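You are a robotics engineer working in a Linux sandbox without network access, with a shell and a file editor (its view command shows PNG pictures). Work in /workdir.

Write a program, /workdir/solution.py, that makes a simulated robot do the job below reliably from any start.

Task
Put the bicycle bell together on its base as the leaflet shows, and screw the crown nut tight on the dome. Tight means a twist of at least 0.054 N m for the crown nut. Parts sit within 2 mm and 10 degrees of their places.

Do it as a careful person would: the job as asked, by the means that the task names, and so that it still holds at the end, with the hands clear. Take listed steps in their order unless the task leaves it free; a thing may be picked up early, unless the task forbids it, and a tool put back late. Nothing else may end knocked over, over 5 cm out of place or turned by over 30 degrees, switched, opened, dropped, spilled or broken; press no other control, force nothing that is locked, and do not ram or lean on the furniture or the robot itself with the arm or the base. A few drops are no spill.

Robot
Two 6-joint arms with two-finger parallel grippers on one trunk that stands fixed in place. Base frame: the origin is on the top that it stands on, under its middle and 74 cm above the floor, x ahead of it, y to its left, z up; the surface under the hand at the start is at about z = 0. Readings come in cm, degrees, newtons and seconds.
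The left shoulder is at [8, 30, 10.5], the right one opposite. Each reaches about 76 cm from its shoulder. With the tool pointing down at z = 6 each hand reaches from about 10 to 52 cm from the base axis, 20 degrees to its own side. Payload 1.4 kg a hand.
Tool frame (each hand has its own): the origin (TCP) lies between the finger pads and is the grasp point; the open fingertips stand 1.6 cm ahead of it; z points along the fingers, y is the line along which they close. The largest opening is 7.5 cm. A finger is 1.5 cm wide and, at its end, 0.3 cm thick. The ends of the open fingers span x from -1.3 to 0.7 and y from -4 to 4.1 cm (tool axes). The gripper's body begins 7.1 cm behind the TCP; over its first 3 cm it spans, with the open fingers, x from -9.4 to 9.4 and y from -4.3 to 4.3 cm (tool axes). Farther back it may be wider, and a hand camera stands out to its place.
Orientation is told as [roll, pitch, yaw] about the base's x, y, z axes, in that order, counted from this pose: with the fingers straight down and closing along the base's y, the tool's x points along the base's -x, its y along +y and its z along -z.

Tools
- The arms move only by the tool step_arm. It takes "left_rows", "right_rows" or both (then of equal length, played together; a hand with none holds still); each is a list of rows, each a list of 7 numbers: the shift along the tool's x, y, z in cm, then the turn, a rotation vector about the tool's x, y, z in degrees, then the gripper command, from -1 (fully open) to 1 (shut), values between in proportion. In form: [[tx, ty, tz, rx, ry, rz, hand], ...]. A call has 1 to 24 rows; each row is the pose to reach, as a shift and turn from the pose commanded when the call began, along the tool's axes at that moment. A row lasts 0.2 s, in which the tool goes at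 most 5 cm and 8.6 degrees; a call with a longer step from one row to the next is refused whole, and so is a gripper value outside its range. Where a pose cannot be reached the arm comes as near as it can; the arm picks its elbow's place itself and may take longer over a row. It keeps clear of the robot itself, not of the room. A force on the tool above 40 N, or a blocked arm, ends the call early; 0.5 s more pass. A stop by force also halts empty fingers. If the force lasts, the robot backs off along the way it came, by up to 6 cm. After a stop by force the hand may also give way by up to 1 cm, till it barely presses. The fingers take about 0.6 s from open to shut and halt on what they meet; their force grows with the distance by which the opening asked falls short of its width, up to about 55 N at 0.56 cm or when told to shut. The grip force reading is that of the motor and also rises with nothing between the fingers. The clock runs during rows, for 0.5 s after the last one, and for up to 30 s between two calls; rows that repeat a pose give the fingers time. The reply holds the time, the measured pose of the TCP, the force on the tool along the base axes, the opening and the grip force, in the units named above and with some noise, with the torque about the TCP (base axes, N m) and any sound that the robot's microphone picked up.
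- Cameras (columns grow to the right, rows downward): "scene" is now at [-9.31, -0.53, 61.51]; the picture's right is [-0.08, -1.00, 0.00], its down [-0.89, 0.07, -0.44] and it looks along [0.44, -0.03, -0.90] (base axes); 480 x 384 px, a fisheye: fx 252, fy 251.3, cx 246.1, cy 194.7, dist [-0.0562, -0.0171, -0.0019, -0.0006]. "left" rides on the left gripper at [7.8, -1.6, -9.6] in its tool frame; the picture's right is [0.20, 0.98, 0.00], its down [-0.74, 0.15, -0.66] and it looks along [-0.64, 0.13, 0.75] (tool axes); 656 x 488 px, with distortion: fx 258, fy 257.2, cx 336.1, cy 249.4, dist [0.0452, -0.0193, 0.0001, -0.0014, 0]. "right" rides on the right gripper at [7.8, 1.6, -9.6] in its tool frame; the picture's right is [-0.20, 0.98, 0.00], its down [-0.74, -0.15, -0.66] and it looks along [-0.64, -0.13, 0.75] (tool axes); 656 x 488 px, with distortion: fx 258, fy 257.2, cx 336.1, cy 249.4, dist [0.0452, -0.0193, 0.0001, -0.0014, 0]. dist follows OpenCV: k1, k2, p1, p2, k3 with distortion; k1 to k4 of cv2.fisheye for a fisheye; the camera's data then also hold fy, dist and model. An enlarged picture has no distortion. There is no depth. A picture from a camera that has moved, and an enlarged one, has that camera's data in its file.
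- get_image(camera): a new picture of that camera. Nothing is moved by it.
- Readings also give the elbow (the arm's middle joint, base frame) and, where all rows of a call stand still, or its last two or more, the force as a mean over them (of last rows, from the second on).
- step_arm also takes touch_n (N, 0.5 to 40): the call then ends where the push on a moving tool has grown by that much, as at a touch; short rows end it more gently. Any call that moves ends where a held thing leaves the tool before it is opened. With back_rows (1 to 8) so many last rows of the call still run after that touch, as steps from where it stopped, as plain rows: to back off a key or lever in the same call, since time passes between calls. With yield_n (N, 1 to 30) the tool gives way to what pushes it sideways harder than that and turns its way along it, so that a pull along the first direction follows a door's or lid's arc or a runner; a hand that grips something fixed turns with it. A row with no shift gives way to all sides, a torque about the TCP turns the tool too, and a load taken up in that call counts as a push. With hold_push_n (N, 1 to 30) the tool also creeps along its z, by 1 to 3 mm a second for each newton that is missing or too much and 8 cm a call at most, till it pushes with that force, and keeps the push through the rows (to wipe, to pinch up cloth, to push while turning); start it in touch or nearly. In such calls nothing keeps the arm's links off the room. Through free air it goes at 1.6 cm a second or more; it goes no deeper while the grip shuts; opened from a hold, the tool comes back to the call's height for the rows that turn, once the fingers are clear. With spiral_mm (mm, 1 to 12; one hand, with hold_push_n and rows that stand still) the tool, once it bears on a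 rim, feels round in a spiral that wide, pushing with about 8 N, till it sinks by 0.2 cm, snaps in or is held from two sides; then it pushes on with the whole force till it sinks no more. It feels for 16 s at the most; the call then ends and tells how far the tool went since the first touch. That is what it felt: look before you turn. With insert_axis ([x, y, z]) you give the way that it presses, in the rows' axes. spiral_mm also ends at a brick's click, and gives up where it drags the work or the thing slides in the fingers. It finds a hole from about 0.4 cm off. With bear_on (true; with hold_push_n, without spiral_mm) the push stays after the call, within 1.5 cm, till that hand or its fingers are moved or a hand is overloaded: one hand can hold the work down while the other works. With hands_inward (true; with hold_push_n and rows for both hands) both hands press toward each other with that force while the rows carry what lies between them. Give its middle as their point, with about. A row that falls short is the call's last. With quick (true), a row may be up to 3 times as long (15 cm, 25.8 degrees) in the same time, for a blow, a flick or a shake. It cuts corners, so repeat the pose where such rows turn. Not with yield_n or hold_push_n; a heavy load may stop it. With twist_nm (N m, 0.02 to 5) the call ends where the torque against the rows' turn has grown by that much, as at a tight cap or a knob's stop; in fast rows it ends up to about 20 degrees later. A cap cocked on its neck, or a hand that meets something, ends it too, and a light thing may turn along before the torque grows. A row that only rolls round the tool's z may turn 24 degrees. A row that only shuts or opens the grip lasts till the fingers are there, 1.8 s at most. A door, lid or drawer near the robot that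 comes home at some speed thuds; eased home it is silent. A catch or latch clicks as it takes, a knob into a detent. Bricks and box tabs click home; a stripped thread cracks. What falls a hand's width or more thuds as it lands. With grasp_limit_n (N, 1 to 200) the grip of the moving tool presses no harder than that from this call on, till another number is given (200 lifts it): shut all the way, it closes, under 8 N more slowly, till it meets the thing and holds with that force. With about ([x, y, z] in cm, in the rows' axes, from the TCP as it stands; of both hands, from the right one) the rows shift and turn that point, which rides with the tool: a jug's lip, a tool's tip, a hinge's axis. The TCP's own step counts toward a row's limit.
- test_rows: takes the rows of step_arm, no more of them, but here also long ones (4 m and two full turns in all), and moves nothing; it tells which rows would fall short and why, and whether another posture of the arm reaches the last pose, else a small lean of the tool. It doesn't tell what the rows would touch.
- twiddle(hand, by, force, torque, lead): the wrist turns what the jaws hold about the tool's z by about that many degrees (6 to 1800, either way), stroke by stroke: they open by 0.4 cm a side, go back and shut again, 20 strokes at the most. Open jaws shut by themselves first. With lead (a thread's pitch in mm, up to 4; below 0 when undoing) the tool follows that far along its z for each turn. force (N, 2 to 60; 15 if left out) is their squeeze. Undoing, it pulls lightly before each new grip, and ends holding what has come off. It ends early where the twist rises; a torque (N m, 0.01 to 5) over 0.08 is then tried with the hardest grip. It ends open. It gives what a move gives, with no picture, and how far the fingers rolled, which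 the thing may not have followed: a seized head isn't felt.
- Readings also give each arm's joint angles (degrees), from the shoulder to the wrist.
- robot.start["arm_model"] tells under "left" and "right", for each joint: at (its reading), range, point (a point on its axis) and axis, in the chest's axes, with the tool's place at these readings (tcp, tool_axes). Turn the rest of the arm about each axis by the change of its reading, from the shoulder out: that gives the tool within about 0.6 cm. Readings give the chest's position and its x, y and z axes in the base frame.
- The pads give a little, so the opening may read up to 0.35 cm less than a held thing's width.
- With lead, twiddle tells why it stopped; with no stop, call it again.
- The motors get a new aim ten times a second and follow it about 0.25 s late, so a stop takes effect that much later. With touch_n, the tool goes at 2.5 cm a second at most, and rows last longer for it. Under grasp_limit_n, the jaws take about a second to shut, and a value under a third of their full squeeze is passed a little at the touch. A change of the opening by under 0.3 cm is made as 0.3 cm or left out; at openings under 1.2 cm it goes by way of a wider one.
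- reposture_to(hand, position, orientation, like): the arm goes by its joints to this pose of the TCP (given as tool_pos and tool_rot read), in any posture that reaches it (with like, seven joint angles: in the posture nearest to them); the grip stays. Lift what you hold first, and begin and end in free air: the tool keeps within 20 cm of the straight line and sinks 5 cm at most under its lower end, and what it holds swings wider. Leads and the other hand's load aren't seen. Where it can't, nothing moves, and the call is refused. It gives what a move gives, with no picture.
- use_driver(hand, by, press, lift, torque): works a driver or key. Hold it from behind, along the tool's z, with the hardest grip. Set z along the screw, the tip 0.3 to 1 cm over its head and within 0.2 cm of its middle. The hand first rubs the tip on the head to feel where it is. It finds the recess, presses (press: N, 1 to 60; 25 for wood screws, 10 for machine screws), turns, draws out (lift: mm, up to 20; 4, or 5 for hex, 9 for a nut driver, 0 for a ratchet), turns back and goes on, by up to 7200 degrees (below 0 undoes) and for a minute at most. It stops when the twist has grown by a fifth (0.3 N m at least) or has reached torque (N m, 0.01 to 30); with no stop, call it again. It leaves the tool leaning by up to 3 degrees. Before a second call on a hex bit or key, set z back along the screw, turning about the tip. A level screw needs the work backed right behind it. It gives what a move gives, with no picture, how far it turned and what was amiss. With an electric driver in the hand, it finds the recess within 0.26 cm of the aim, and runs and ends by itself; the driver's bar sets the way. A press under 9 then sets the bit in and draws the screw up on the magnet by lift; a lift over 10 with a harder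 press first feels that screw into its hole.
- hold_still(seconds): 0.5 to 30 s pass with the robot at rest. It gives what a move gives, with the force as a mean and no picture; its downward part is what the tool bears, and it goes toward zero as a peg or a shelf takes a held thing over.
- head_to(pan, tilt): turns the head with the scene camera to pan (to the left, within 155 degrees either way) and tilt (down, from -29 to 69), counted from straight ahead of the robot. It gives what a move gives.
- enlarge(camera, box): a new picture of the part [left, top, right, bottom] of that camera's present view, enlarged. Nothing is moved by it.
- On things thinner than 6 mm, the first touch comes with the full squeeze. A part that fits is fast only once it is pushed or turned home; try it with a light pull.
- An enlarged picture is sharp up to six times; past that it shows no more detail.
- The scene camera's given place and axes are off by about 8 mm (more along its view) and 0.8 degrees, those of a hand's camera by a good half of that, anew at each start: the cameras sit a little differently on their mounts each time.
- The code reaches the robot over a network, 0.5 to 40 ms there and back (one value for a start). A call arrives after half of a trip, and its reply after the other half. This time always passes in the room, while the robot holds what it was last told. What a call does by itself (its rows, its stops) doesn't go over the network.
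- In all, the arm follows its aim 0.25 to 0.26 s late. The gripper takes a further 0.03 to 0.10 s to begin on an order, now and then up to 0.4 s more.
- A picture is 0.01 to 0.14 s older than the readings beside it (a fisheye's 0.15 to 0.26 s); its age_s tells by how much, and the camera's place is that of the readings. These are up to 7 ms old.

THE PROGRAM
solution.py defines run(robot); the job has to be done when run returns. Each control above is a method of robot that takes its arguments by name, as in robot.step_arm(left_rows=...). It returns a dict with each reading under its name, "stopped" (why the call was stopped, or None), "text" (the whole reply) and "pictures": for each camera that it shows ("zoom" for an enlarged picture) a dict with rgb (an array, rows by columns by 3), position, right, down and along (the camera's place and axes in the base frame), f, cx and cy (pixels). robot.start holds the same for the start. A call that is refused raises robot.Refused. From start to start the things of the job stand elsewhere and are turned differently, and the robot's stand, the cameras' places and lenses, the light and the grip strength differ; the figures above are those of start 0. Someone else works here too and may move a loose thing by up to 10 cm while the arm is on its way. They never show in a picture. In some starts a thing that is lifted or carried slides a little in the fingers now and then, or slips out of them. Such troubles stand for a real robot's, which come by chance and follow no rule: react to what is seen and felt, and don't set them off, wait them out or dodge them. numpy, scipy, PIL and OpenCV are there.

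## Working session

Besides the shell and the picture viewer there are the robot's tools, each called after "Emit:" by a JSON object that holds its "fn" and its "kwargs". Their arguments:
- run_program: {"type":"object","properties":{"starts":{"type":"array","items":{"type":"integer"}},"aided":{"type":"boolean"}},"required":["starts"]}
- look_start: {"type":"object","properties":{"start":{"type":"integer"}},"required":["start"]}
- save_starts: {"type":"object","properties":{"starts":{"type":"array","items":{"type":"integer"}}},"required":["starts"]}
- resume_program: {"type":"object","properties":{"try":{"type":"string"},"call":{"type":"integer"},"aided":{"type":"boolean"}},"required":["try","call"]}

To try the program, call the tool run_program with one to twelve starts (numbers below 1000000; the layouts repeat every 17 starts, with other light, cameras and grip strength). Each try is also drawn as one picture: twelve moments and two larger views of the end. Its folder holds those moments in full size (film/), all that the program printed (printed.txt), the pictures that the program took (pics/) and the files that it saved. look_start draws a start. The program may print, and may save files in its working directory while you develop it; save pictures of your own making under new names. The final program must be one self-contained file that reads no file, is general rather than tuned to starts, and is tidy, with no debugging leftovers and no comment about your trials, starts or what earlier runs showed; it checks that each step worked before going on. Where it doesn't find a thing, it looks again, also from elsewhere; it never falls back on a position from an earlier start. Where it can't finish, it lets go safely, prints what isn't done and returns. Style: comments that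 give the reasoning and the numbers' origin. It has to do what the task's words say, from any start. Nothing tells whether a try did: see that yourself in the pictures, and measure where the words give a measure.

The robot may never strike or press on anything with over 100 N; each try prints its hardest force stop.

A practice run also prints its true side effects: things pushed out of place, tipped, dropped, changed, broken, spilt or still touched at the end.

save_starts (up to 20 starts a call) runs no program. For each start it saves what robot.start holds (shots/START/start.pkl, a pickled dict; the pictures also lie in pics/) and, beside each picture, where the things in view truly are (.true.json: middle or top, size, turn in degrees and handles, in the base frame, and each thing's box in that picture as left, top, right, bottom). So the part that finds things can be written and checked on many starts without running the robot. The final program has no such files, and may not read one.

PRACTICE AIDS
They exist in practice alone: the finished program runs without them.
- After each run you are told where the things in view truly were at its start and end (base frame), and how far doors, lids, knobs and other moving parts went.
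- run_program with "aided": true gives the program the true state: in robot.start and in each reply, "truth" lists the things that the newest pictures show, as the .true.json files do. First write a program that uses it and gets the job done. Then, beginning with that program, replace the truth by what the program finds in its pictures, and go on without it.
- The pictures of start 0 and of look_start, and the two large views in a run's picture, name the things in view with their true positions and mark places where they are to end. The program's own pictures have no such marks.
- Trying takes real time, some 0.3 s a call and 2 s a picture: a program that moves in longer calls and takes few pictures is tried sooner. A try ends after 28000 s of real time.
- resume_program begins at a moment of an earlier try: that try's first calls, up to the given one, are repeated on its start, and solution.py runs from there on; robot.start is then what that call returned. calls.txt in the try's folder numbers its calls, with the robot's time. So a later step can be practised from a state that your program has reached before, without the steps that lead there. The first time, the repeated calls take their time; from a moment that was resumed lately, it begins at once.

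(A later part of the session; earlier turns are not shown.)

```bash
cd /workdir; cat src/30_vision.py src/35_find.py
```

```text
# ----------------------------------------------------------------------------------------------
# Pictures, and fitting solids to the edges in them.
# ----------------------------------------------------------------------------------------------

def camera_pose(data):
    axes = np.stack([data["right"], data["down"], data["along"]], 1)
    return pose(data["position"], Rotation.from_matrix(axes).as_matrix())


def box_around(lens, camera, point, span):
    """The box in a camera's own, distorted view that covers `span` cm to each side of the point, or None."""
    seen = apply(inv(camera), point)
    if seen[2] < 0.3 * norm(seen):
        return None
    K = np.array([[lens["f"], 0, lens["cx"]], [0, lens.get("fy", lens["f"]), lens["cy"]], [0, 0, 1.0]])
    project = cv2.fisheye.projectPoints if lens.get("model") == "fisheye" else cv2.projectPoints
    middle = project(seen[None, None], np.zeros(3), np.zeros(3), K, np.array(lens["dist"], float))[0].ravel()
    size = np.array(lens["rgb"].shape[1::-1])
    if (middle < 10).any() or (middle > size - 10).any():
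        return None
    # Pictures are sharp up to six times, so a smaller box would show nothing more.
    half = np.clip(span * lens["f"] / seen[2] * size / size[1], size / 12, size / 2)
    middle = np.clip(middle, half, size - half)
    return [int(v) for v in np.r_[middle - half, middle + half]]


class Picture:
    """An enlarged picture, which has no distortion; `camera` is the best guess of its camera's pose."""

    def __init__(self, data, camera, cast=(0.0, 0.0)):
        self.rgb = np.asarray(data["rgb"], np.float32)
        self.height, self.width = self.rgb.shape[:2]
        self.f = np.array([data["f"], data.get("fy", data["f"])], float)
        self.centre = np.array([data["cx"], data["cy"]], float)
        self.camera, self.cast = camera, cast
        self.maps = {}

    def pixels(self, points):
        return self.project(apply(inv(self.camera), points))

    def ground(self, pixels, height):
        """Where the pixels' rays meet the level plane at that height."""
        rays = self.rays(pixels) @ self.camera[:3, :3].T
        return self.camera[:3, 3] + rays * (height - self.camera[2, 3]) / np.minimum(rays[..., 2:], -1e-3)

    def project(self, points):
        return points[..., :2] / np.maximum(points[..., 2:], 1e-3) * self.f + self.centre

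    def rays(self, pixels):
        flat = (np.asarray(pixels, float) - self.centre) / self.f
        return np.concatenate([flat, np.ones_like(flat[..., :1])], -1)

    def inside(self, pixels, margin=0):
        return ((pixels >= margin) & (pixels <= np.array([self.width, self.height]) - 1 - margin)).all(-1)

    def read(self, pixels, image=None):
        grid = pixels.reshape(len(pixels), -1, 2).astype(np.float32)
        image = self.rgb if image is None else image
        values = cv2.remap(image, grid, None, cv2.INTER_LINEAR, borderMode=cv2.BORDER_REPLICATE)
        return values.reshape(pixels.shape[:-1] + image.shape[2:])


def enlarged(robot, name, lens, camera, cast, point, span):
    """A new, enlarged picture around the point, or None if that is out of the camera's view."""
    box = box_around(lens, camera, point, span)
    return box and Picture(robot.enlarge(camera=name, box=box)["pictures"]["zoom"], camera, cast)


def hidden(points, triangles, slack=0.03):
    """Which points lie behind one of the triangles, as seen from the origin."""
    normal = np.cross(triangles[:, 1] - triangles[:, 0], triangles[:, 2] - triangles[:, 0])
    reach = (normal * triangles[:, 0]).sum(1)
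    facing = (reach < -1e-9) & (triangles[:, :, 2].min(1) > 0.1)
    triangles, normal, reach = triangles[facing], normal[facing], reach[facing]
    corners = (triangles[..., :2] / triangles[..., 2:]).astype(np.float32)
    flat = (points[:, :2] / points[:, 2:]).astype(np.float32)
    low, high = corners.min(1), corners.max(1)
    u, v = flat[:, :1], flat[:, 1:]
    i, j = np.nonzero((u >= low[:, 0]) & (u <= high[:, 0]) & (v >= low[:, 1]) & (v <= high[:, 1]))
    a = corners[j] - flat[i, None]
    b = np.roll(a, -1, 1)
    within = (a[..., 0] * b[..., 1] - a[..., 1] * b[..., 0] <= 0).all(1)
    i, j = i[within], j[within]
    behind = ((points[i] * normal[j]).sum(1) - reach[j]) / norm(normal[j], axis=1) < -slack / 3
    behind &= (1 - reach[j] / np.minimum((points[i] * normal[j]).sum(1), -1e-12)) * points[i, 2] > slack
    result = np.zeros(len(points), bool)
    result[i[behind]] = True
    return result


def in_sight(camera, points, screens):
    """Which points, given in the room's axes, the screens leave open to a camera with that pose."""
    return ~hidden(apply(inv(camera), points), apply(inv(camera), screens.triangles))


def visible_edges(picture, solid, T, screens=None, count=400):
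    """About `count` points on the edges that show: their edge, share along it, place, and normal in the picture."""
    view = inv(picture.camera)
    T = view @ T
    ends = apply(T, solid.ends)
    facing = np.einsum("ekj,ej->ek", solid.normals @ T[:3, :3].T, ends.mean(1)) < 0
    shows = np.where(solid.sharp, facing.any(1), facing[:, 0] != facing[:, 1]) & (ends[:, :, 2].min(1) > 1)
    pixels = picture.project(ends)
    shows &= (pixels.max(1) > 0).all(1) & (pixels.min(1) < (picture.width, picture.height)).all(1)
    edges = np.nonzero(shows)[0]
    run = pixels[edges, 1] - pixels[edges, 0]
    length = norm(run, axis=1)
    total = np.cumsum(np.minimum(length, 2 * picture.width))
    if not len(edges) or total[-1] < 8:
        return np.zeros(0, int), np.zeros(0), np.zeros((0, 3)), np.zeros((0, 2))
    step = max(2.0, total[-1] / (1.5 * count))
    marks = np.arange(step / 2, total[-1], step)
    k = np.searchsorted(total, marks)
    share = 1 - (total[k] - marks) / np.diff(total, prepend=0)[k]
    edges = edges[k]
    points = solid.ends[edges, 0] * (1 - share[:, None]) + solid.ends[edges, 1] * share[:, None]
    seen = apply(T, points)
    triangles = apply(T, solid.triangles)
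    if screens is not None:
        triangles = np.concatenate([triangles, apply(view, screens.triangles)])
    good = picture.inside(picture.project(seen), 3) & ~hidden(seen, triangles)
    across = unit(run[k][:, ::-1] * (1, -1))
    return edges[good], share[good], points[good], across[good]


def edge_candidates(picture, pixels, across, reach, blur):
    """For each pixel, the three clearest edges within `reach` along its normal: distances and weights."""
    pad = int(3 * blur + 2)
    steps = np.arange(-reach - pad, reach + pad + 1.0)
    along = across[:, ::-1] * (1, -1)
    grid = (pixels[:, None, None] + steps[None, :, None, None] * across[:, None, None]
            + np.arange(-2.0, 2.1)[None, None, :, None] * along[:, None, None] * min(blur, 1.0))
    profile = picture.read(grid).mean(2)
    k = np.arange(-pad + 1, pad)
    bell = np.exp(-0.5 * (k / blur) ** 2)
    slope = cv2.filter2D(profile, -1, (k * bell / np.abs(k * bell).sum() * 2)[None].astype(np.float32))
    shade = cv2.filter2D(profile, -1, (bell / bell.sum())[None].astype(np.float32)).mean(2) + 25.0
    power = norm(slope, axis=2)
    left, middle, right = power[:, pad - 1:-pad - 1], power[:, pad:-pad], power[:, pad + 1:-pad + 1]
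    contrast = np.where((middle > left) & (middle >= right), middle / shade[:, pad:-pad], 0)
    place = steps[pad:-pad] + 0.5 * (left - right) / np.minimum(left - 2 * middle + right, -1e-6)
    best = np.argsort(-contrast, 1)[:, :3]
    contrast, place = np.take_along_axis(contrast, best, 1), np.take_along_axis(place, best, 1)
    # Grain makes steps of up to about 4 % of the brightness; an edge of 25 % is as sure as any.
    weight = np.clip((contrast - 0.04) / 0.21, 0, 1) * np.minimum(1, 2.5 * contrast / np.maximum(contrast[:, :1], 1e-6))
    return np.where(weight > 0, place, 1e3), weight


def match(distance, weight, moved, width):
    """Takes the likeliest candidate of each edge point; gives its distance and a weight that drops outliers."""
    gap = distance - moved[:, None]
    merit = weight / (1 + (gap / width) ** 2) ** 2
    best = merit.argmax(1)[:, None]
    return np.take_along_axis(gap, best, 1)[:, 0], np.take_along_axis(merit, best, 1)[:, 0]


def pixel_rates(picture, T, points, across):
    """How far each edge point moves along its normal per cm of shift and degree of turn in the solid's axes."""
    T = inv(picture.camera) @ T
    seen = apply(T, points)
    pull = across * picture.f / seen[:, 2:]
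    pull = np.c_[pull, -(pull * seen[:, :2]).sum(1) / seen[:, 2]] @ T[:3, :3]
    return np.c_[pull, np.radians(np.cross(points, pull))]


class Fit:
    """A fitted pose, the share of the solid's visible edges that the picture bears out, and their number."""

    def __init__(self, T, support=0.0, count=0, covariance=None):
        self.T, self.support, self.count, self.covariance, self.score = T, support, count, covariance, 0.0
        self.pictures = None

    @property
    def merit(self):
        """The support, less for few edges: those of a solid that is mostly hidden are easily borne out by chance."""
        return self.support * self.count / (self.count + 30.0)

    def unless(self, other):
        """This fit, unless the other one, which had more freedom, is clearly better."""
        return other if other.merit > self.merit + 0.045 else self


def refine(pictures, solid, T, doubt, screens=None, prior=None, reaches=(10, 5, 3), count=400):
    """Fits a pose to the pictures' edges. `doubt` says how far it may lie from `prior`, along and about the room's axes."""
    prior = T if prior is None else prior
    axes = np.kron(np.eye(2), prior[:3, :3])
    stiffness = axes.T @ np.diag(np.asarray(doubt, float) ** -2.0) @ axes
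    for reach in reaches:
        views = []
        for picture in pictures:
            _, _, points, across = visible_edges(picture, solid, T, screens, count)
            if len(points) >= 12:
                pixels = picture.pixels(apply(T, points))
                found = edge_candidates(picture, pixels, across, reach, 1.0 if reach < 6 else 1.5)
                views.append((picture, points, across, pixels, *found))
        if not views:
            return Fit(T)
        for width in np.geomspace(reach * 0.6, max(reach * 0.25, 1.0), 6):
            H, pull, borne = stiffness.copy(), stiffness @ offset(T, prior), []
            for picture, points, across, pixels, distance, weight in views:
                moved = ((picture.pixels(apply(T, points)) - pixels) * across).sum(1)
                gap, merit = match(distance, weight, moved, width)
                J = pixel_rates(picture, T, points, across)
                # Neighbouring edge points err alike, so all of them count as some 60 measurements of 0.5 px.
                W = merit * min(1.0, 60.0 / len(points)) / 0.5 ** 2
                H, pull = H + (J.T * W) @ J, pull + (J.T * W) @ gap
                borne.append(match(distance, np.sqrt(weight), moved, 2.0)[1])
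            step = np.linalg.solve(H, pull)
            T = T @ pose(step[:3], step[3:])
    borne = np.concatenate(borne)
    return Fit(T, borne.mean(), len(borne), inv(H))


def edge_maps(picture, shrink):
    """For eight directions, how clearly an edge with that normal passes each pixel of the shrunken picture."""
    if shrink not in picture.maps:
        small = cv2.resize(picture.rgb, None, fx=1 / shrink, fy=1 / shrink, interpolation=cv2.INTER_AREA)
        tones = np.log(cv2.GaussianBlur(small, (0, 0), 0.7) + 25.0)
        du, dv = (cv2.Sobel(tones, -1, *d, scale=0.25) for d in ((1, 0), (0, 1)))
        power = (du * du + dv * dv).sum(2) + 1e-9
        clear = np.clip((np.sqrt(power) - 0.04) / 0.2, 0, 1)
        maps = []
        for angle in np.arange(8) * np.pi / 8:
            share = ((du * np.cos(angle) + dv * np.sin(angle)) ** 2).sum(2) / power
            response = (clear * share ** 4).astype(np.float32)
            # Less the surroundings' mean, so that a patch full of edges doesn't match everything.
            maps.append(cv2.GaussianBlur(response, (0, 0), 0.8) - 0.7 * cv2.blur(response, (13, 13)))
        picture.maps[shrink] = maps
    return picture.maps[shrink]


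def sweep(picture, solid, T, shifts, screens, shrink):
    """How well the solid's edges, moved by each of the shifts, meet the picture's; and how many edge points show."""
    _, _, points, across = visible_edges(picture, solid, T, screens, 200)
    if len(points) < 12:
        return np.zeros(shifts.shape[:-1]), 0
    middle = apply(T, solid.middle())
    moves = (picture.pixels(middle + shifts) - picture.pixels(middle)) / shrink
    r = int(min(np.abs(moves).max(), picture.width / shrink)) + 2
    maps = [np.pad(m, r + 1) for m in edge_maps(picture, shrink)]
    cells = np.round((picture.pixels(apply(T, points)) + 0.5) / shrink - 0.5).astype(int) + 1
    bins = np.round(np.arctan2(across[:, 1], across[:, 0]) * 8 / np.pi).astype(int) % 8
    score = sum(maps[k][v:v + 2 * r + 1, u:u + 2 * r + 1] for (u, v), k in zip(cells, bins)) / len(points)
    return picture.read(moves + r, score), len(points)


def search(pictures, solid, guesses, spans, doubt, screens=None, tries=4, rough=False):
    """Fits near each guess, which may be off by up to the two or three vectors in `spans`. The best fit comes first.

    Rough guesses, 10 degrees apart, are compared with coarser pictures, and only unlike ones are followed up.
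    """
    middle, starts = apply(guesses[0], solid.middle()), []
    scales = np.array([picture.f[0] / max(norm(middle - picture.camera[:3, 3]), 1.0) for picture in pictures])
    shrinks = np.clip(scales * solid.size() / (40 if rough else 70), 1, 8 if rough else 4).astype(int)
    step = (shrinks / scales).min()
    marks = [np.linspace(-1, 1, 2 * int(norm(span) / step) + 3) for span in spans]
    shares = np.stack(np.meshgrid(*marks, indexing="ij"), -1)
    shifts = shares @ np.array(spans, float)
    for T in guesses:
        scores, counts = zip(*(sweep(p, solid, T, shifts, screens, shrink) for p, shrink in zip(pictures, shrinks)))
        score = np.average(scores, 0, np.sqrt(counts) + 1e-6) * (1 - 0.1 * (shares ** 2).sum(-1))
        peaks = score >= maximum_filter(score, 5)
        starts += [(score[peaks][k], shifted(T, shifts[peaks][k])) for k in np.argsort(-score[peaks])[:tries]]
    chosen = []
    for _, T in sorted(starts, key=lambda start: -start[0]):
        gaps = (offset(other, T) for other in chosen)
        if not rough or all(norm(gap[3:]) > 25 or norm(gap[:3]) > 0.4 * solid.size() for gap in gaps):
            chosen.append(T)
        if len(chosen) == tries:
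            break
    reaches = (2 + 2 * shrinks.max(), *([7] if shrinks.max() > 4 else []), 4, 3)
    return sorted((refine(pictures, solid, T, doubt, screens, reaches=reaches, count=250) for T in chosen),
                  key=lambda fit: -fit.merit)


def flat(radius):
    """Spans for a search along the ground."""
    return np.eye(3)[:2] * radius


# ----------------------------------------------------------------------------------------------
# Finding a part in a picture: colour says where to look, edges say what lies there and how.
# ----------------------------------------------------------------------------------------------

FOUND = 0.45  # in close-ups, a part that is there scores 0.65 and more, and other things below 0.3


def colour_cast(picture, board):
    """What light and camera add to the colours, judged by the board's."""
    grid = np.array(list(product(np.linspace(-1, 1, 21), repeat=2))) * BOARD_HALF
    pixels = picture.pixels(apply(board, at_height(grid, BOARD_TOP)))
    tones = np.log(picture.read(pixels) + 8.0)
    casts = tones[:, ::2] - tones[:, 1:2] - WOOD
    casts = casts[picture.inside(pixels) & (norm(casts, axis=1) < 0.17)]
    return np.median(casts, 0) if len(casts) > 20 else np.zeros(2)


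def tinted(picture, colour, girth):
    """The picture shrunk until `girth` cm make 8 pixels, as 1 where it has that colour; and how far it was shrunk."""
    middle = picture.ground(np.array([picture.width, picture.height]) / 2, 1.0)
    shrink = max(1.0, girth * picture.f[0] / apply(inv(picture.camera), middle)[2] / 8)
    tones = np.log(cv2.resize(picture.rgb, None, fx=1 / shrink, fy=1 / shrink, interpolation=cv2.INTER_AREA) + 8.0)
    # A median follows the step between table and board, and passes over what is as small as the thing sought.
    light = tones.mean(2) - cv2.medianBlur(np.uint8(40 * tones.mean(2)), 19) / 40
    tints = np.dstack([tones[..., ::2] - tones[..., 1:2] - picture.cast, light])
    return ((tints > colour[0]) & (tints < colour[1])).all(2).astype(np.float32), shrink


def silhouette(picture, solid):
    corners = apply(inv(picture.camera), solid.triangles)
    facing = (np.cross(corners[:, 1], corners[:, 2]) * corners[:, 0]).sum(1) < 0
    corners = picture.project(corners[facing & (corners[..., 2].min(1) > 1)])
    corners = corners[(corners.max(1) > 0).all(1) & (corners.min(1) < (picture.width, picture.height)).all(1)]
    mask = np.zeros(picture.rgb.shape[:2], np.float32)
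    for triangle in corners.astype(np.int32):
        cv2.fillConvexPoly(mask, triangle, 1)
    return cv2.dilate(mask, np.ones((7, 7), np.uint8))


def patches(picture, colour, girth, screens=None):
    """Where patches of that colour and about that many cm across stand out: (clearness, pixel), the clearest first."""
    mask, shrink = tinted(picture, colour, girth)
    if screens is not None:
        mask *= 1 - cv2.resize(silhouette(picture, screens), mask.shape[::-1], interpolation=cv2.INTER_AREA)
    near, far = (cv2.GaussianBlur(mask, (0, 0), blur, borderType=cv2.BORDER_REPLICATE) for blur in (2.5, 6.0))
    score = near - 1.3 * far
    rows, columns = np.nonzero((score >= maximum_filter(score, 9)) & (score > 0.04))
    # A patch that goes on further than any part does is likely a line, such as the shadow of an edge.
    around = np.zeros((29, 29), np.uint8)
    score -= 0.4 * cv2.dilate(near, cv2.circle(around, (14, 14), 14, 1))
    return sorted(zip(score[rows, columns], (np.c_[columns, rows] + 0.5) * shrink), key=lambda patch: -patch[0])


def judge(picture, part, fit, screens):
    """Scores a fit by the edges that it explains, less those it doesn't, and by the part's colour.

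    A part that is there scores 0.6 to 1.5. Parts mostly lie upright, which settles close calls.
    """
    dots = apply(fit.T, part.dots[::3])
    pixels = picture.pixels(dots)
    pixels = pixels[picture.inside(pixels) & in_sight(picture.camera, dots, screens)]
    mask, shrink = tinted(picture, part.colour, part.girth)
    colour = picture.read((pixels + 0.5) / shrink - 0.5, mask).mean() if len(pixels) else 0.0
    # Asked for that many points, visible_edges gives one every 2 pixels.
    length = 2 * len(visible_edges(picture, part.solid, fit.T, screens, 10000)[0])
    length *= apply(inv(picture.camera), dots[0])[2] / picture.f[0] / part.size
    # Edges shorter than twice the part's size, as of a part that is mostly hidden, are borne out by chance too often.
    evidence = np.sqrt(length) * min(1.0, length / 2)
    fit.score = (fit.support - (0.35 if tilt_of(fit.T) < 30 else 0.4)) * evidence * min(1.0, 0.1 + 2.5 * colour)
    return fit


def identify(picture, part, point, radius, screens):
    """How the part may lie, if it rests within `radius` of a point on the floor. The likeliest fit comes first."""
    fits = []
    for rest in part.rests:
        fits += search([picture], part.solid, shifted(part.lying(rest), point), flat(radius), (0.6, 0.6, 0.6, 5, 5, 10),
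                       screens, tries=2 if fits else 4, rough=True)
    return sorted((judge(picture, part, fit, screens) for fit in fits), key=lambda fit: -fit.score)


def tumbled(picture, part, point, radius, screens):
    """The same for a part that may be turned any way at all, as after a fall: its patch of colour says which to try."""
    mask, shrink = tinted(picture, part.colour, 0.7 * part.girth)
    eye, height, spots = picture.camera[:3, 3], point[2] + part.size / 4, np.argwhere(mask)[:, ::-1]
    spots = picture.ground((spots + 0.5) * shrink, height)
    middles = (picture.ground(pixel, height) for _, pixel in patches(picture, part.colour, part.girth, screens))
    middle = next((middle for middle in middles if norm((middle - point)[:2]) < radius + part.size / 2), None)
    if middle is None:
        return []
    for _ in range(3):
        middle = np.r_[spots[norm(spots - middle, axis=1) < 0.7 * part.size], [middle]].mean(0)
    spins = pose(middle, turn_between(UP, eye - middle)) @ np.array([level(0, 0, 0, yaw) for yaw in range(0, 360, 10)])
    poses, overlaps = [], []
    for side in part.sides:
        T = pose(turn=turn_between(side, UP))
        shadow = thinned(apply(T, part.dots) * (1, 1, 0), part.girth / 10)
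        poses += list(spins @ shifted(T, -np.r_[shadow.mean(0)[:2], apply(T, part.middle)[2]]))
        pixels = picture.pixels((shadow - shadow.mean(0)) @ spins[:, :3, :3].swapaxes(1, 2) + middle)
        overlaps += list((picture.read((pixels + 0.5) / shrink - 0.5, mask) - 0.35).sum(1))
    ranked, fits, doubt = np.array(poses)[np.argsort(overlaps)[::-1]], [], (0.6, 0.6, 0.6, 10, 10, 10)
    # Shadows add to a dark part's patch, so poses that overlap it less well have their chance, too.
    for guesses in (ranked[:12], ranked[12:50], ranked[50:200]):
        for fit in search([picture], part.solid, guesses, flat(0.25 * part.size), doubt, screens, rough=True):
            depths = [shifted(fit.T, unit(eye - middle) * nearer) for nearer in (0, 0.8, -0.8, 1.6, -1.6)]
            fits.append(search([picture], part.solid, depths, flat(0.5), doubt, screens, tries=2)[0])
    return sorted((judge(picture, part, fit, screens) for fit in fits), key=lambda fit: -fit.score)


def lean_of(part, T):
    """The turn, in the room's axes, that would lay the part on the nearest of its resting faces."""
    ups = np.concatenate([part.spins[:, :3, :3] @ rest for rest in part.rests]) @ T[:3, :3].T
    return turn_between(ups[ups[:, 2].argmax()], UP)


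def ribs_show(picture, T):
    """From 0.2 to 1, how plainly the spring's turns show. A shadow along an edge has its shape and colour, but no ribs."""
    facing = bearing(apply(inv(T), picture.camera[:3, 3])[1:] - (0, COIL_RADIUS))
    lines = [[(x * COIL_PITCH, *across) for x in np.arange(-4, 4, 1 / 6)]
             for across in circle(COIL_RADIUS, (0, COIL_RADIUS), 3, (facing - 30, facing + 30))]
    power = np.abs(np.fft.rfft(picture.read(picture.pixels(apply(T, lines))).mean(-1))) ** 2
    note("ribs", power[:, 7:10].sum() / (power[:, 3:].sum() + 1e-6))
    # Eight turns were sampled. Mere grain has up to 1/4 of its power near their frequency; ribs have over 1/2.
    return np.clip(4 * power[:, 7:10].sum() / (power[:, 3:].sum() + 1e-6) - 1, 0.2, 1)


def holes_show(picture, part, T, screens):
    """From 0.4 to 1.6, how well the holes are where pose T has them. Little else tells gear and nut from upside down."""
    fit = refine([picture], part.solid.markings(), T, (0.01,) * 6, screens, reaches=(3,))
    return 0.4 + 1.2 * fit.support if fit.count else 1.0


def polish(picture, part, fit, screens, room):
    """Finds out, in a close-up, whether the part lies flat or leans on something, such as the board's edge."""
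    middle, eye = apply(fit.T, part.middle), picture.camera[:3, 3]
    flat_down = swung(fit.T, middle, lean_of(part, fit.T))
    depths = [shifted(flat_down, unit(eye - middle) * nearer) for nearer in (0, 0.7, -0.7)]
    best = search([picture], part.solid, depths, flat(0.5), (0.6, 0.6, 0.6, 0.1, 0.1, 8), screens, tries=3)[0]
    leanings = room.leanings(part, room.grounded(part, flat_down, eye))
    if best.support < 0.7 or len(leanings) > 1:
        turns = np.concatenate([circle(8 * k, n=6 * k) for k in (1, 2, 3, 4)])
        guesses = [swung(T, apply(T, part.middle), (*turn, yaw))
                   for T, turn, yaw in product(depths[:2], turns, (0,) if part.round else (-7, 0, 7))]

        def merit(fit):
            # Three more degrees of freedom gain about 0.03 by chance. A lean that nothing known explains counts less.
            odd = norm(leanings + lean_of(part, fit.T), axis=1).min()
            return fit.merit - min(0.03 + 0.004 * odd, 0.1) * (fit is not best)
        leaning = search([picture], part.solid, guesses, flat(0.7), (0.6, 0.6, 0.6, 10, 10, 10), screens, tries=15)
        best = max([best, fit, *leaning], key=merit)
    judge(picture, part, best, screens)
    best.score *= ribs_show(picture, best.T) if part.colour is BLACK else holes_show(picture, part, best.T, screens)
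    return best


def scrutinise(picture, part, point, radius, screens, room):
    """The likeliest fit of the part in a close-up, within `radius` of a point on the floor."""
    fits = identify(picture, part, point, radius, screens)
    fits = [polish(picture, part, fit, screens, room) for fit in fits[:4] if fit.score > fits[0].score - 0.5]
    if max(fit.score for fit in fits) < 0.7:
        fits += [polish(picture, part, fit, screens, room) for fit in tumbled(picture, part, point, radius, screens)[:2]
                 if fit.score > 0.2]
    best = max(fits, key=lambda fit: fit.score)
    if part.round and not part.two_faced and best.score > 0.2:
        # Upside down it has nearly the same outline.
        over = polish(picture, part, Fit(turned(best.T, part.middle, (180, 0, 0))), screens, room)
        other, best = sorted((best, over), key=lambda fit: fit.score)
        if tilt_of(best.T) > 45 and other.score > 0.8 * best.score:
            best.score = min(best.score, FOUND + 0.05)  # which asks for a look from another side
    return best
```

```bash
cd /workdir; cat src/40_arm.py src/50_room.py
```

```text
# ----------------------------------------------------------------------------------------------
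# The arms: their kinematics, what their readings get wrong, and their moves.
# ----------------------------------------------------------------------------------------------

class Trouble(Exception):
    """A step didn't work out."""


class NoWay(Trouble):
    """A hand can't get somewhere, and hasn't tried."""


class Lost(Trouble):
    """A part is nowhere to be seen."""


class Chain:
    """An arm's joints as robot.start gives them. Its methods work on many poses at once."""

    def __init__(self, start, side):
        model, chest = start["arm_model"][side], pose(start["chest position"], np.transpose(start["chest axes"]))
        self.used = used = norm(model["axis"], axis=1) > 0.5
        self.rest, self.limits = np.array(model["at"])[used], np.array(model["range"])[used]
        self.points = apply(chest, np.array(model["point"])[used])
        self.axes = unit(np.array(model["axis"])[used] @ chest[:3, :3].T)
        self.tool = chest @ pose(model["tcp"], Rotation.from_matrix(np.transpose(model["tool_axes"])).as_matrix())
        self.crosses = np.cross(np.eye(3), self.axes[:, None])

    def forward(self, angles):
        """The tool's poses, and a point on each joint's axis and that axis."""
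        turns = np.radians(np.atleast_2d(angles) - self.rest)[..., None, None]
        spins = np.eye(3) + np.sin(turns) * self.crosses + (1 - np.cos(turns)) * (self.crosses @ self.crosses)
        T, points, axes = np.tile(np.eye(4), (len(turns), 1, 1)), [], []
        for spin, point, axis in zip(spins.swapaxes(0, 1), self.points, self.axes):
            points.append(T[:, :3, :3] @ point + T[:, :3, 3])
            axes.append(T[:, :3, :3] @ axis)
            T[:, :3, :3] = T[:, :3, :3] @ spin
            T[:, :3, 3] = points[-1] - T[:, :3, :3] @ point
        return T @ self.tool, np.stack(points, 1), np.stack(axes, 1)

    def guess(self, poses):
        """The first and the last joint are nearly upright, so they follow the bearing and the yaw."""
        angles = np.tile(self.rest, (len(poses), 1))
        swing = np.degrees(np.arctan2(*(poses[:, :2, 3] - self.points[0, :2]).T[::-1]))
        angles[:, 0] += swing
        angles[:, -1] += wrap(swing - yaw_of(poses @ inv(self.tool)))
        return angles

    def inverse(self, poses, near=None):
        """Joint angles in the posture of the start, by Newton's method; NaN where there are none."""
        poses = np.reshape(poses, (-1, 4, 4))
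        angles, busy = self.guess(poses) if near is None else near.copy(), np.arange(len(poses))
        for _ in range(25):
            T, points, axes = self.forward(angles[busy])
            turn = Rotation.from_matrix(poses[busy, :3, :3] @ T[:, :3, :3].swapaxes(1, 2)).as_rotvec()
            miss = np.c_[poses[busy, :3, 3] - T[:, :3, 3], 10 * turn]
            J = np.concatenate([np.cross(axes, T[:, None, :3, 3] - points), 10 * axes], 2)
            step = np.linalg.solve(J @ J.swapaxes(1, 2) + 1e-3 * np.eye(6), J @ miss[..., None])[..., 0]
            angles[busy] += np.degrees(step * 0.4 / np.maximum(np.abs(step).max(1, keepdims=True), 0.4))
            busy = busy[norm(miss, axis=1) > 1e-2]
            if not len(busy):
                break
        angles[busy] = np.nan
        return self.rest + wrap(angles - self.rest)

    def leeway(self, angles):
        """The degrees that the tightest joint has left."""
        return np.nan_to_num(np.minimum(angles - self.limits[:, 0], self.limits[:, 1] - angles).min(-1), nan=-99)


class Arm:
    """One arm. Poses given to it and told by it are true ones, unless they are called readings or aims.

    The readings' errors are learnt by a Kalman filter from every sight of the bell's base. Its state
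    holds an offset for each joint, a shift and turn of the whole arm, one of the hand, and the play
    of the joints, which is forgotten as the arm moves. With their spreads as below, that tells the
    hand's place to about 0.5 mm and 0.15 degrees.
    """

    SPREAD = np.array([0.5, 0.5, 0.7, 3.0, 1.5, 2.0, 2.0, 1.5, 0.3, 0.8, 0.6, 2.0,
                       0.1, 0.1, 0.2, 0.4, 0.4, 0.4, 0.06, 0.06, 0.04, 0.15, 0.15, 0.15])
    PLAY = slice(18, 24)

    def __init__(self, robot, side):
        self.robot, self.side, self.chain = robot, side, Chain(robot.start, side)
        self.state, self.covariance = np.zeros(24), np.diag(self.SPREAD ** 2)
        self.lens, self.cast = robot.start["pictures"][side], np.zeros(2)
        self.outward = np.sign(self.chain.points[0, 1])
        self.angles = None
        self.read(robot.start)
        self.aim, self.opening = self.reading, 7.5
        self.mount = inv(self.reading) @ camera_pose(self.lens)

    def read(self, reply):
        turn = Rotation.from_euler("xyz", reply[self.side + "_tool_rot"], degrees=True).as_matrix()
        self.reading = pose(reply[self.side + "_tool_pos"], turn @ FINGERS_DOWN)
        self.width, self.force = reply[self.side + "_gripper_width"], np.array(reply[self.side + "_ft_force"])
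        self.twist = -self.reading[:3, 2] @ reply[self.side + "_ft_torque"]
        # The pose is told more finely than the joints' angles are.
        coarse = np.array([reply[self.side + "_joint angles"]], float)[:, self.chain.used]
        before, self.angles = self.angles, self.chain.inverse(self.reading, coarse)[0]
        if before is not None:
            kept = np.ones(24)
            kept[self.PLAY] = np.exp(-norm(self.angles - before) / 8.0)
            self.state *= kept
            self.covariance = self.covariance * np.outer(kept, kept) + np.diag(self.SPREAD ** 2 * (1 - kept ** 2))

    def ends(self, state):
        """The errors of the whole arm and of the hand, as poses."""
        shoulder = self.chain.points[0]
        return (pose(shoulder + state[6:9] + state[18:21], state[9:12]) @ pose(-shoulder),
                pose(state[12:15], state[15:18] + state[21:24]))

    def poses_at(self, angles, state=None):
        state = self.state if state is None else state
        whole, hand = self.ends(state)
        return whole @ self.chain.forward(angles + state[:6])[0] @ hand

    def angles_for(self, poses):
        whole, hand = self.ends(self.state)
        return self.chain.inverse(inv(whole) @ np.array(poses) @ inv(hand)) - self.state[:6]

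    def leeway(self, angles):
        """The degrees that the tightest joint has left: its motor, and its link, which is known 1 degree less well."""
        leeway = self.chain.leeway(angles)
        k = np.nonzero(leeway > 0)[0]
        if len(k):
            links = self.chain.inverse(self.poses_at(angles[k]), angles[k])
            leeway[k] = np.minimum(leeway[k], self.chain.leeway(links) - 1.0)
        return leeway

    @property
    def tool(self):
        return self.poses_at(self.angles)[0]

    def solid(self, angles=None):
        """The hand and, roughly, the links."""
        angles = self.angles if angles is None else angles
        joints = self.chain.forward(angles)[1][0]
        solid = (fingers(self.width) + block(*BODY[0]) + block(*BODY[1])).at(self.poses_at(angles)[0])
        for start, end in zip(joints[:4], joints[1:5]):
            solid += tube(start, end, ARM_RADIUS)
        return solid.mute()

    def doubt(self, shift, yaw):
        """Allows for the base, which poses are counted from, to have moved on the table by about that much."""
        self.covariance[[6, 7, 11], [6, 7, 11]] += np.square([shift, shift, yaw])

    def learn(self, T, fit):
        """Takes in that a thing whose pose is T seemed to be at fit.T."""
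        seen = inv(self.tool) @ fit.T
        for _ in range(2):
            def miss(state):
                return offset(T, self.poses_at(self.angles, state)[0] @ seen)
            H = np.stack([miss(self.state + step) - miss(self.state) for step in np.eye(24) * 0.01], 1) / 0.01
            gain = self.covariance @ H.T @ inv(H @ self.covariance @ H.T + 2 * fit.covariance)
            self.state = self.state - gain @ miss(self.state)
            self.covariance = self.covariance - gain @ H @ self.covariance

    def look(self, point, span):
        picture = enlarged(self.robot, self.side, self.lens, self.tool @ self.mount, self.cast, point, span)
        if picture is None:
            raise Trouble(f"{np.round(point)} is out of the {self.side} camera's view")
        return picture

    def wide_view(self):
        data = self.robot.enlarge(camera=self.side, box=[0, 0, *self.lens["rgb"].shape[1::-1]])["pictures"]["zoom"]
        return Picture(data, self.tool @ self.mount, self.cast)

    def aim_for(self, T):
        aim = self.chain.forward(self.angles_for(T))[0][0]
        if np.isnan(aim).any():
            raise NoWay(f"the {self.side} hand can't reach {np.round(T[:3, 3], 1)}")
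        return aim

    def send(self, control, aims, **options):
        """Hands aims to one of the robot's controls, as rows."""
        grip, rows, turn = float(np.clip(1 - self.opening / 3.75, -1, 1)), [], np.zeros(3)
        for aim in aims:
            way = offset(self.aim, aim)
            # Past 180 degrees the turn has to go on growing, or the robot takes it the other way round.
            turn = min(way[3:], way[3:] - 360 * unit(way[3:]), key=lambda option: norm(option - turn))
            rows.append([*map(float, way[:3]), *map(float, turn), grip])
        try:
            return control(**{self.side + "_rows": rows}, **options)
        except self.robot.Refused as refusal:
            raise Trouble(f"a move was refused: {refusal}") from None

    def shortfall(self, aims):
        """The robot's own word on why the arm wouldn't get through the aims; empty if it would."""
        text = self.send(self.robot.test_rows, aims[::-(len(aims) // 24 + 1)][::-1])["text"]
        note("oracle", text)
        return text if "fall short" in text else ""

    def play(self, aims, opening=None, exact=True, **options):
        """Sends the motors through the aims, one a row. Unless `exact`, the robot may trim those that it can't reach."""
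        self.opening = self.opening if opening is None else opening
        for first in range(0, len(aims), 24):
            reply = self.send(self.robot.step_arm, aims[first:first + 24], **options)
            self.read(reply)
            self.aim = aims[first:first + 24][-1]
            if reply["stopped"] or exact and "out of reach" in reply["text"]:
                note("stopped", reply["text"])
                self.aim = self.reading
                raise Trouble(f"the {self.side} hand stopped short ({reply['stopped'] or 'out of reach'})")

    def path(self, corners, pace=3.0):
        """Aims that lead straight, in joint angles, from corner to corner, by about `pace` cm a row at the most."""
        aims, here = [], self.chain.inverse(self.aim, self.angles[None])[0]
        for corner in corners:
            fine = self.chain.forward(np.linspace(here, corner, 9))[0]
            steps = np.array([offset(a, b) for a, b in zip(fine, fine[1:])])
            # A row may go 5 cm and 8.6 degrees; 2 degrees count as 1 cm.
            rows = int(8 * max(norm(steps[:, :3], axis=1).max(), norm(steps[:, 3:], axis=1).max() / 2) / pace) + 1
            aims += list(self.chain.forward(np.linspace(here, corner, rows + 1)[1:])[0])
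            here = corner
        return aims + aims[-1:]

    def swing(self, aims):
        """A move through free air, where the hand comes to rest within 0.2 cm and 0.8 degrees of its aim.

        If it is a little further off, the robot has trimmed the aim; if it is much further, it has met something.
        """
        self.play(aims, exact=False)
        lag = offset(self.reading, self.aim)
        note("lag", lag)
        if norm(lag[:3]) > 2.0:
            self.aim = self.reading
            raise Trouble(f"the {self.side} hand was held up on its way")
        self.aim = self.reading @ pose(np.clip(lag[:3], -0.2, 0.2), np.clip(lag[3:], -0.8, 0.8))

    def glide(self, aim, pace=2.0):
        """A short move to an aim, straight in the room."""
        way = offset(self.aim, aim)
        rows = int(max(norm(way[:3]), norm(way[3:]) / 2) / pace) + 1
        self.play([self.aim @ pose(way[:3] * k / rows, way[3:] * k / rows) for k in range(1, rows + 1)] + [aim])

    def nudge(self, shift, turn=(0, 0, 0), pivot=None, pace=2.0):
        """Moves the hand by so much, along and about the room's axes.

        The hand's lag behind its aim is kept, as friction needs it, but no more of it than makes about
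        6 N: the arm gives 1 mm for 2 N downward and for 0.7 N sideways.
        """
        tool, lag = self.tool, self.aim[:3, 3] - self.reading[:3, 3]
        goal = shifted(swung(tool, tool[:3, 3] if pivot is None else pivot, turn), shift)
        aim = self.aim_for(goal) @ inv(self.reading) @ self.aim
        self.glide(shifted(aim, np.clip(lag, (-0.6, -0.6, -0.3), (0.6, 0.6, 1.5)) - lag), pace)

    def settle(self, T, point, tolerance=0.03, pace=2.0):
        """Moves until the tool's `point` is where pose T has it; friction leaves each move about 1 mm off."""
        for attempt in range(6):
            here = apply(self.tool, point)
            miss, turn = apply(T, point) - here, rotvec(T[:3, :3] @ self.tool[:3, :3].T)
            if norm(miss) < tolerance and norm(turn) < 0.6:
                break
            self.nudge(miss * (1.0 if attempt == 0 else 0.7), turn * (norm(turn) > 0.4), here, pace)

    @property
    def pressing(self):
        """Whether something holds the hand above its aim; friction alone does so by up to about 0.2 cm."""
        return self.reading[2, 3] - self.aim[2, 3] > 0.22 and self.force[2] > 2.5

    def ease(self):
        """Takes the load off fingertips that bear on something. Else one of them sticks, and shutting moves the hand."""
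        if self.pressing:
            self.glide(shifted(self.reading, 0.14 * UP))

    def open_to(self, opening):
        self.play([self.aim] * 3, min(opening, 7.5))

    def grasp(self, force):
        self.play([self.aim] * 3, 0.0, grasp_limit_n=force)


# ----------------------------------------------------------------------------------------------
# What stands in the way, and how far a hand keeps from it.
# ----------------------------------------------------------------------------------------------


def outside(*beyond):
    """The distance from a convex body, given how far a point lies beyond each of its faces."""
    beyond = np.stack(beyond)
    return np.sqrt((np.maximum(beyond, 0) ** 2).sum(0)) + np.minimum(beyond.max(0), 0)


def box_gap(points, low, high):
    return outside(*np.moveaxis(np.maximum(low - points, points - high), -1, 0))


def hand_gap(points, narrow, wide, slot=3.0):
    """The distance of points, in the tool's axes, from a hand whose fingers move between two openings.

    Only what comes no deeper than `slot` between the fingers counts as clear of them.
    """
    x, y, z = np.moveaxis(points, -1, 0)
    back, inner, outer = (np.interp(z, FINGER[:, 0], FINGER[:, k]) for k in (1, 2, 3))
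    # The fingers' ends are said to reach x = 0.7; the factors allow for the slant of the back and outer faces.
    finger = outside(z - TIP, FINGER[0, 0] - z, x - 0.7, 0.75 * (back - x), 0.95 * (np.abs(y) - wide / 2 - outer),
                     np.minimum(narrow / 2 + inner - np.abs(y), z - TIP + slot))
    return np.minimum(finger, np.minimum(*(box_gap(points, *box) for box in BODY.astype(points.dtype))))


def hand_corners(tools, wide):
    """The corners of the fingers and of the gripper's body, for each pose."""
    ends = np.array([(x, y * side, z) for z, back, _, y in FINGER[[1, -3, -2, -1]] for x in (back, FRONT) for side in (1, -1)])
    ends = ends + np.broadcast_to(wide, len(tools))[:, None, None] * np.sign(ends) * (0, 0.5, 0)
    body = np.broadcast_to([corner for box in BODY for corner in product(*box.T)], (len(tools), 16, 3))
    corners = np.concatenate([ends, body], 1)
    # What lies far from the fingertips is less closely known, and counts as 0.5 cm lower.
    return corners @ tools[:, :3, :3].swapaxes(1, 2) + tools[:, None, :3, 3] - 0.5 * (corners[..., 2:] < -3) * UP


def in_axes_of(poses, points):
    return ((points - poses[:, None, :3, 3]) @ poses[:, :3, :3]).astype(np.float32)


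def link_gaps(arm, angles, points):
    """How far the forearm and wrist keep from the points, for each set of joint angles."""
    joints = arm.chain.forward(angles)[1]
    spots = np.concatenate([joints[:, 2:5], (joints[:, 2:3] + joints[:, 3:4]) / 2], 1)
    return cKDTree(thinned(points, 1.5)).query(spots)[0].min(1) - ARM_RADIUS


class Room:
    """The things around the hands, each as a cloud of points."""

    def __init__(self):
        self.clouds = {"mast": MAST.dots(1.0)}
        self.board = self.bell = None

    def floor(self, points, inset=0.0):
        """The height of the board or the table under each point."""
        on_board = (np.abs(apply(inv(self.board), points)[..., :2]) < BOARD_HALF - inset).all(-1)
        return np.where(on_board, BOARD_TOP - TABLE_TOP, 0.0)

    def bearer(self, points, inset=0.0):
        """The same, with the board's pegs and the base's plinth."""
        heights, on_board = self.floor(points, inset), apply(inv(self.board), points)[..., :2]
        for x, y, radius, top in PEGS:
            heights += top * (norm(on_board - (x, y), axis=-1) < radius - inset / 6)
        on_plinth = (np.abs(apply(inv(self.bell), points)[..., :2]) < PLINTH[:2] - inset).all(-1)
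        return np.where(on_plinth, PLINTH[2] - TABLE_TOP, heights)

    def grounded(self, part, T, eye):
        """The pose, slid along the line of sight to the nearest place where something bears the part.

        One picture tells little about distance. Things count as 0.3 cm smaller than they are, so that a
        part which lies against them isn't taken to lie on them.
        """
        shifts = np.outer(np.arange(-2.0, 2.0, 0.04), unit(apply(T, part.middle) - eye))
        points = apply(T, part.dots[::2]) + shifts[:, None]
        free = (points[..., 2] - self.bearer(points, 0.3)).min(1)
        borne = shifts[(free >= 0) & (free < 0.04)]
        return shifted(T, borne[norm(borne, axis=1).argmin()]) if len(borne) else T

    def leanings(self, part, T):
        """The turns from pose T that let the part's centre sink the lowest, there or 0.6 cm to any side; and none."""
        centre = apply(T, part.dots.mean(0))
        turns = np.array([(*turn, 0) for lean in range(4, 37, 3) for turn in circle(lean)] + [(0, 0, 0)])
        dots = (apply(T, thinned(part.dots, 0.25)) - centre) @ Rotation.from_rotvec(-turns, degrees=True).as_matrix()
        found = [turns[-1]]
        for shift in np.r_[[(0, 0)], circle(0.3, n=6), circle(0.6, n=6)]:
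            heights = (self.bearer(dots + centre + np.r_[shift, 0]) - dots[..., 2]).max(1)
            if norm(turns[heights.argmin()] - found, axis=1).min() > 6:
                found.append(turns[heights.argmin()])
        return found

    def cloud(self, without=None):
        return np.concatenate([points for name, points in self.clouds.items() if name != without])

    def headroom(self, tools, wide):
        """How far the hand's lowest corner is above the floor, for each pose."""
        corners = hand_corners(tools, wide)
        return (corners[..., 2] - self.floor(corners)).min(1)

    def gaps(self, tools, narrow, wide, without=None):
        """For poses that lie close together, how far the fingers keep from all things; the body keeps 0.5 cm more."""
        tips = tools[:, :3, 3] + TIP * tools[:, :3, 2]
        points = self.cloud(without)
        points = points[points[:, 2] > tips[:, 2].min() - 1.0]
        far = norm(points - tips.mean(0), axis=1)
        points = np.concatenate([points[far < 4.5], thinned(points[far < 24], 0.8)])
        narrow, wide = (np.broadcast_to(w, len(tools))[:, None].astype(np.float32) for w in (narrow, wide))
        gaps = []
        for k in range(0, len(tools), 50):
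            seen = in_axes_of(tools[k:k + 50], points)
            gap = hand_gap(seen, narrow[k:k + 50], wide[k:k + 50]) - np.clip(-0.25 * (seen[..., 2] + 3), 0, 0.5)
            gaps.append(gap.min(1, initial=9.0))
        return np.concatenate(gaps)

    def clearance(self, arm, angles, load=None):
        """The least distance of hand, load and arm from all things, for each set of joint angles."""
        tools = arm.poses_at(angles)
        gaps = np.minimum(self.headroom(tools, arm.width), link_gaps(arm, angles, self.cloud()))
        points = thinned(self.cloud(load and load.part.name), 0.5)
        for k, tool in enumerate(tools):
            seen = apply(inv(tool), points[norm(points - tool[:3, 3], axis=1) < 23])
            gaps[k] = hand_gap(seen, arm.width, max(arm.width, arm.opening)).min(initial=gaps[k])
            if load:
                dots = load.part.dots
                gaps[k] = box_gap(apply(inv(load.held), seen), dots.min(0), dots.max(0)).min(initial=gaps[k])
        return gaps

    def path_gap(self, arm, corners, load=None):
        """By how much straight lines in joint angles keep further from all things than the 1.2 cm they should."""
        angles = np.concatenate([np.linspace(a, b, int(np.abs(b - a).max() / 1.5) + 3)
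                                 for a, b in zip(corners, corners[1:])])
        gaps = self.clearance(arm, angles, load)
        # Where the path begins or ends close to something, it only has to come no closer.
        way = np.r_[0, np.cumsum(norm(np.diff(arm.poses_at(angles)[:, :3, 3], axis=0), axis=1))]
        wanted = np.minimum(1.2, np.minimum(gaps[0] - 0.15 + 0.2 * way, gaps[-1] - 0.15 + 0.2 * (way[-1] - way)))
        return (gaps - wanted).min()
```

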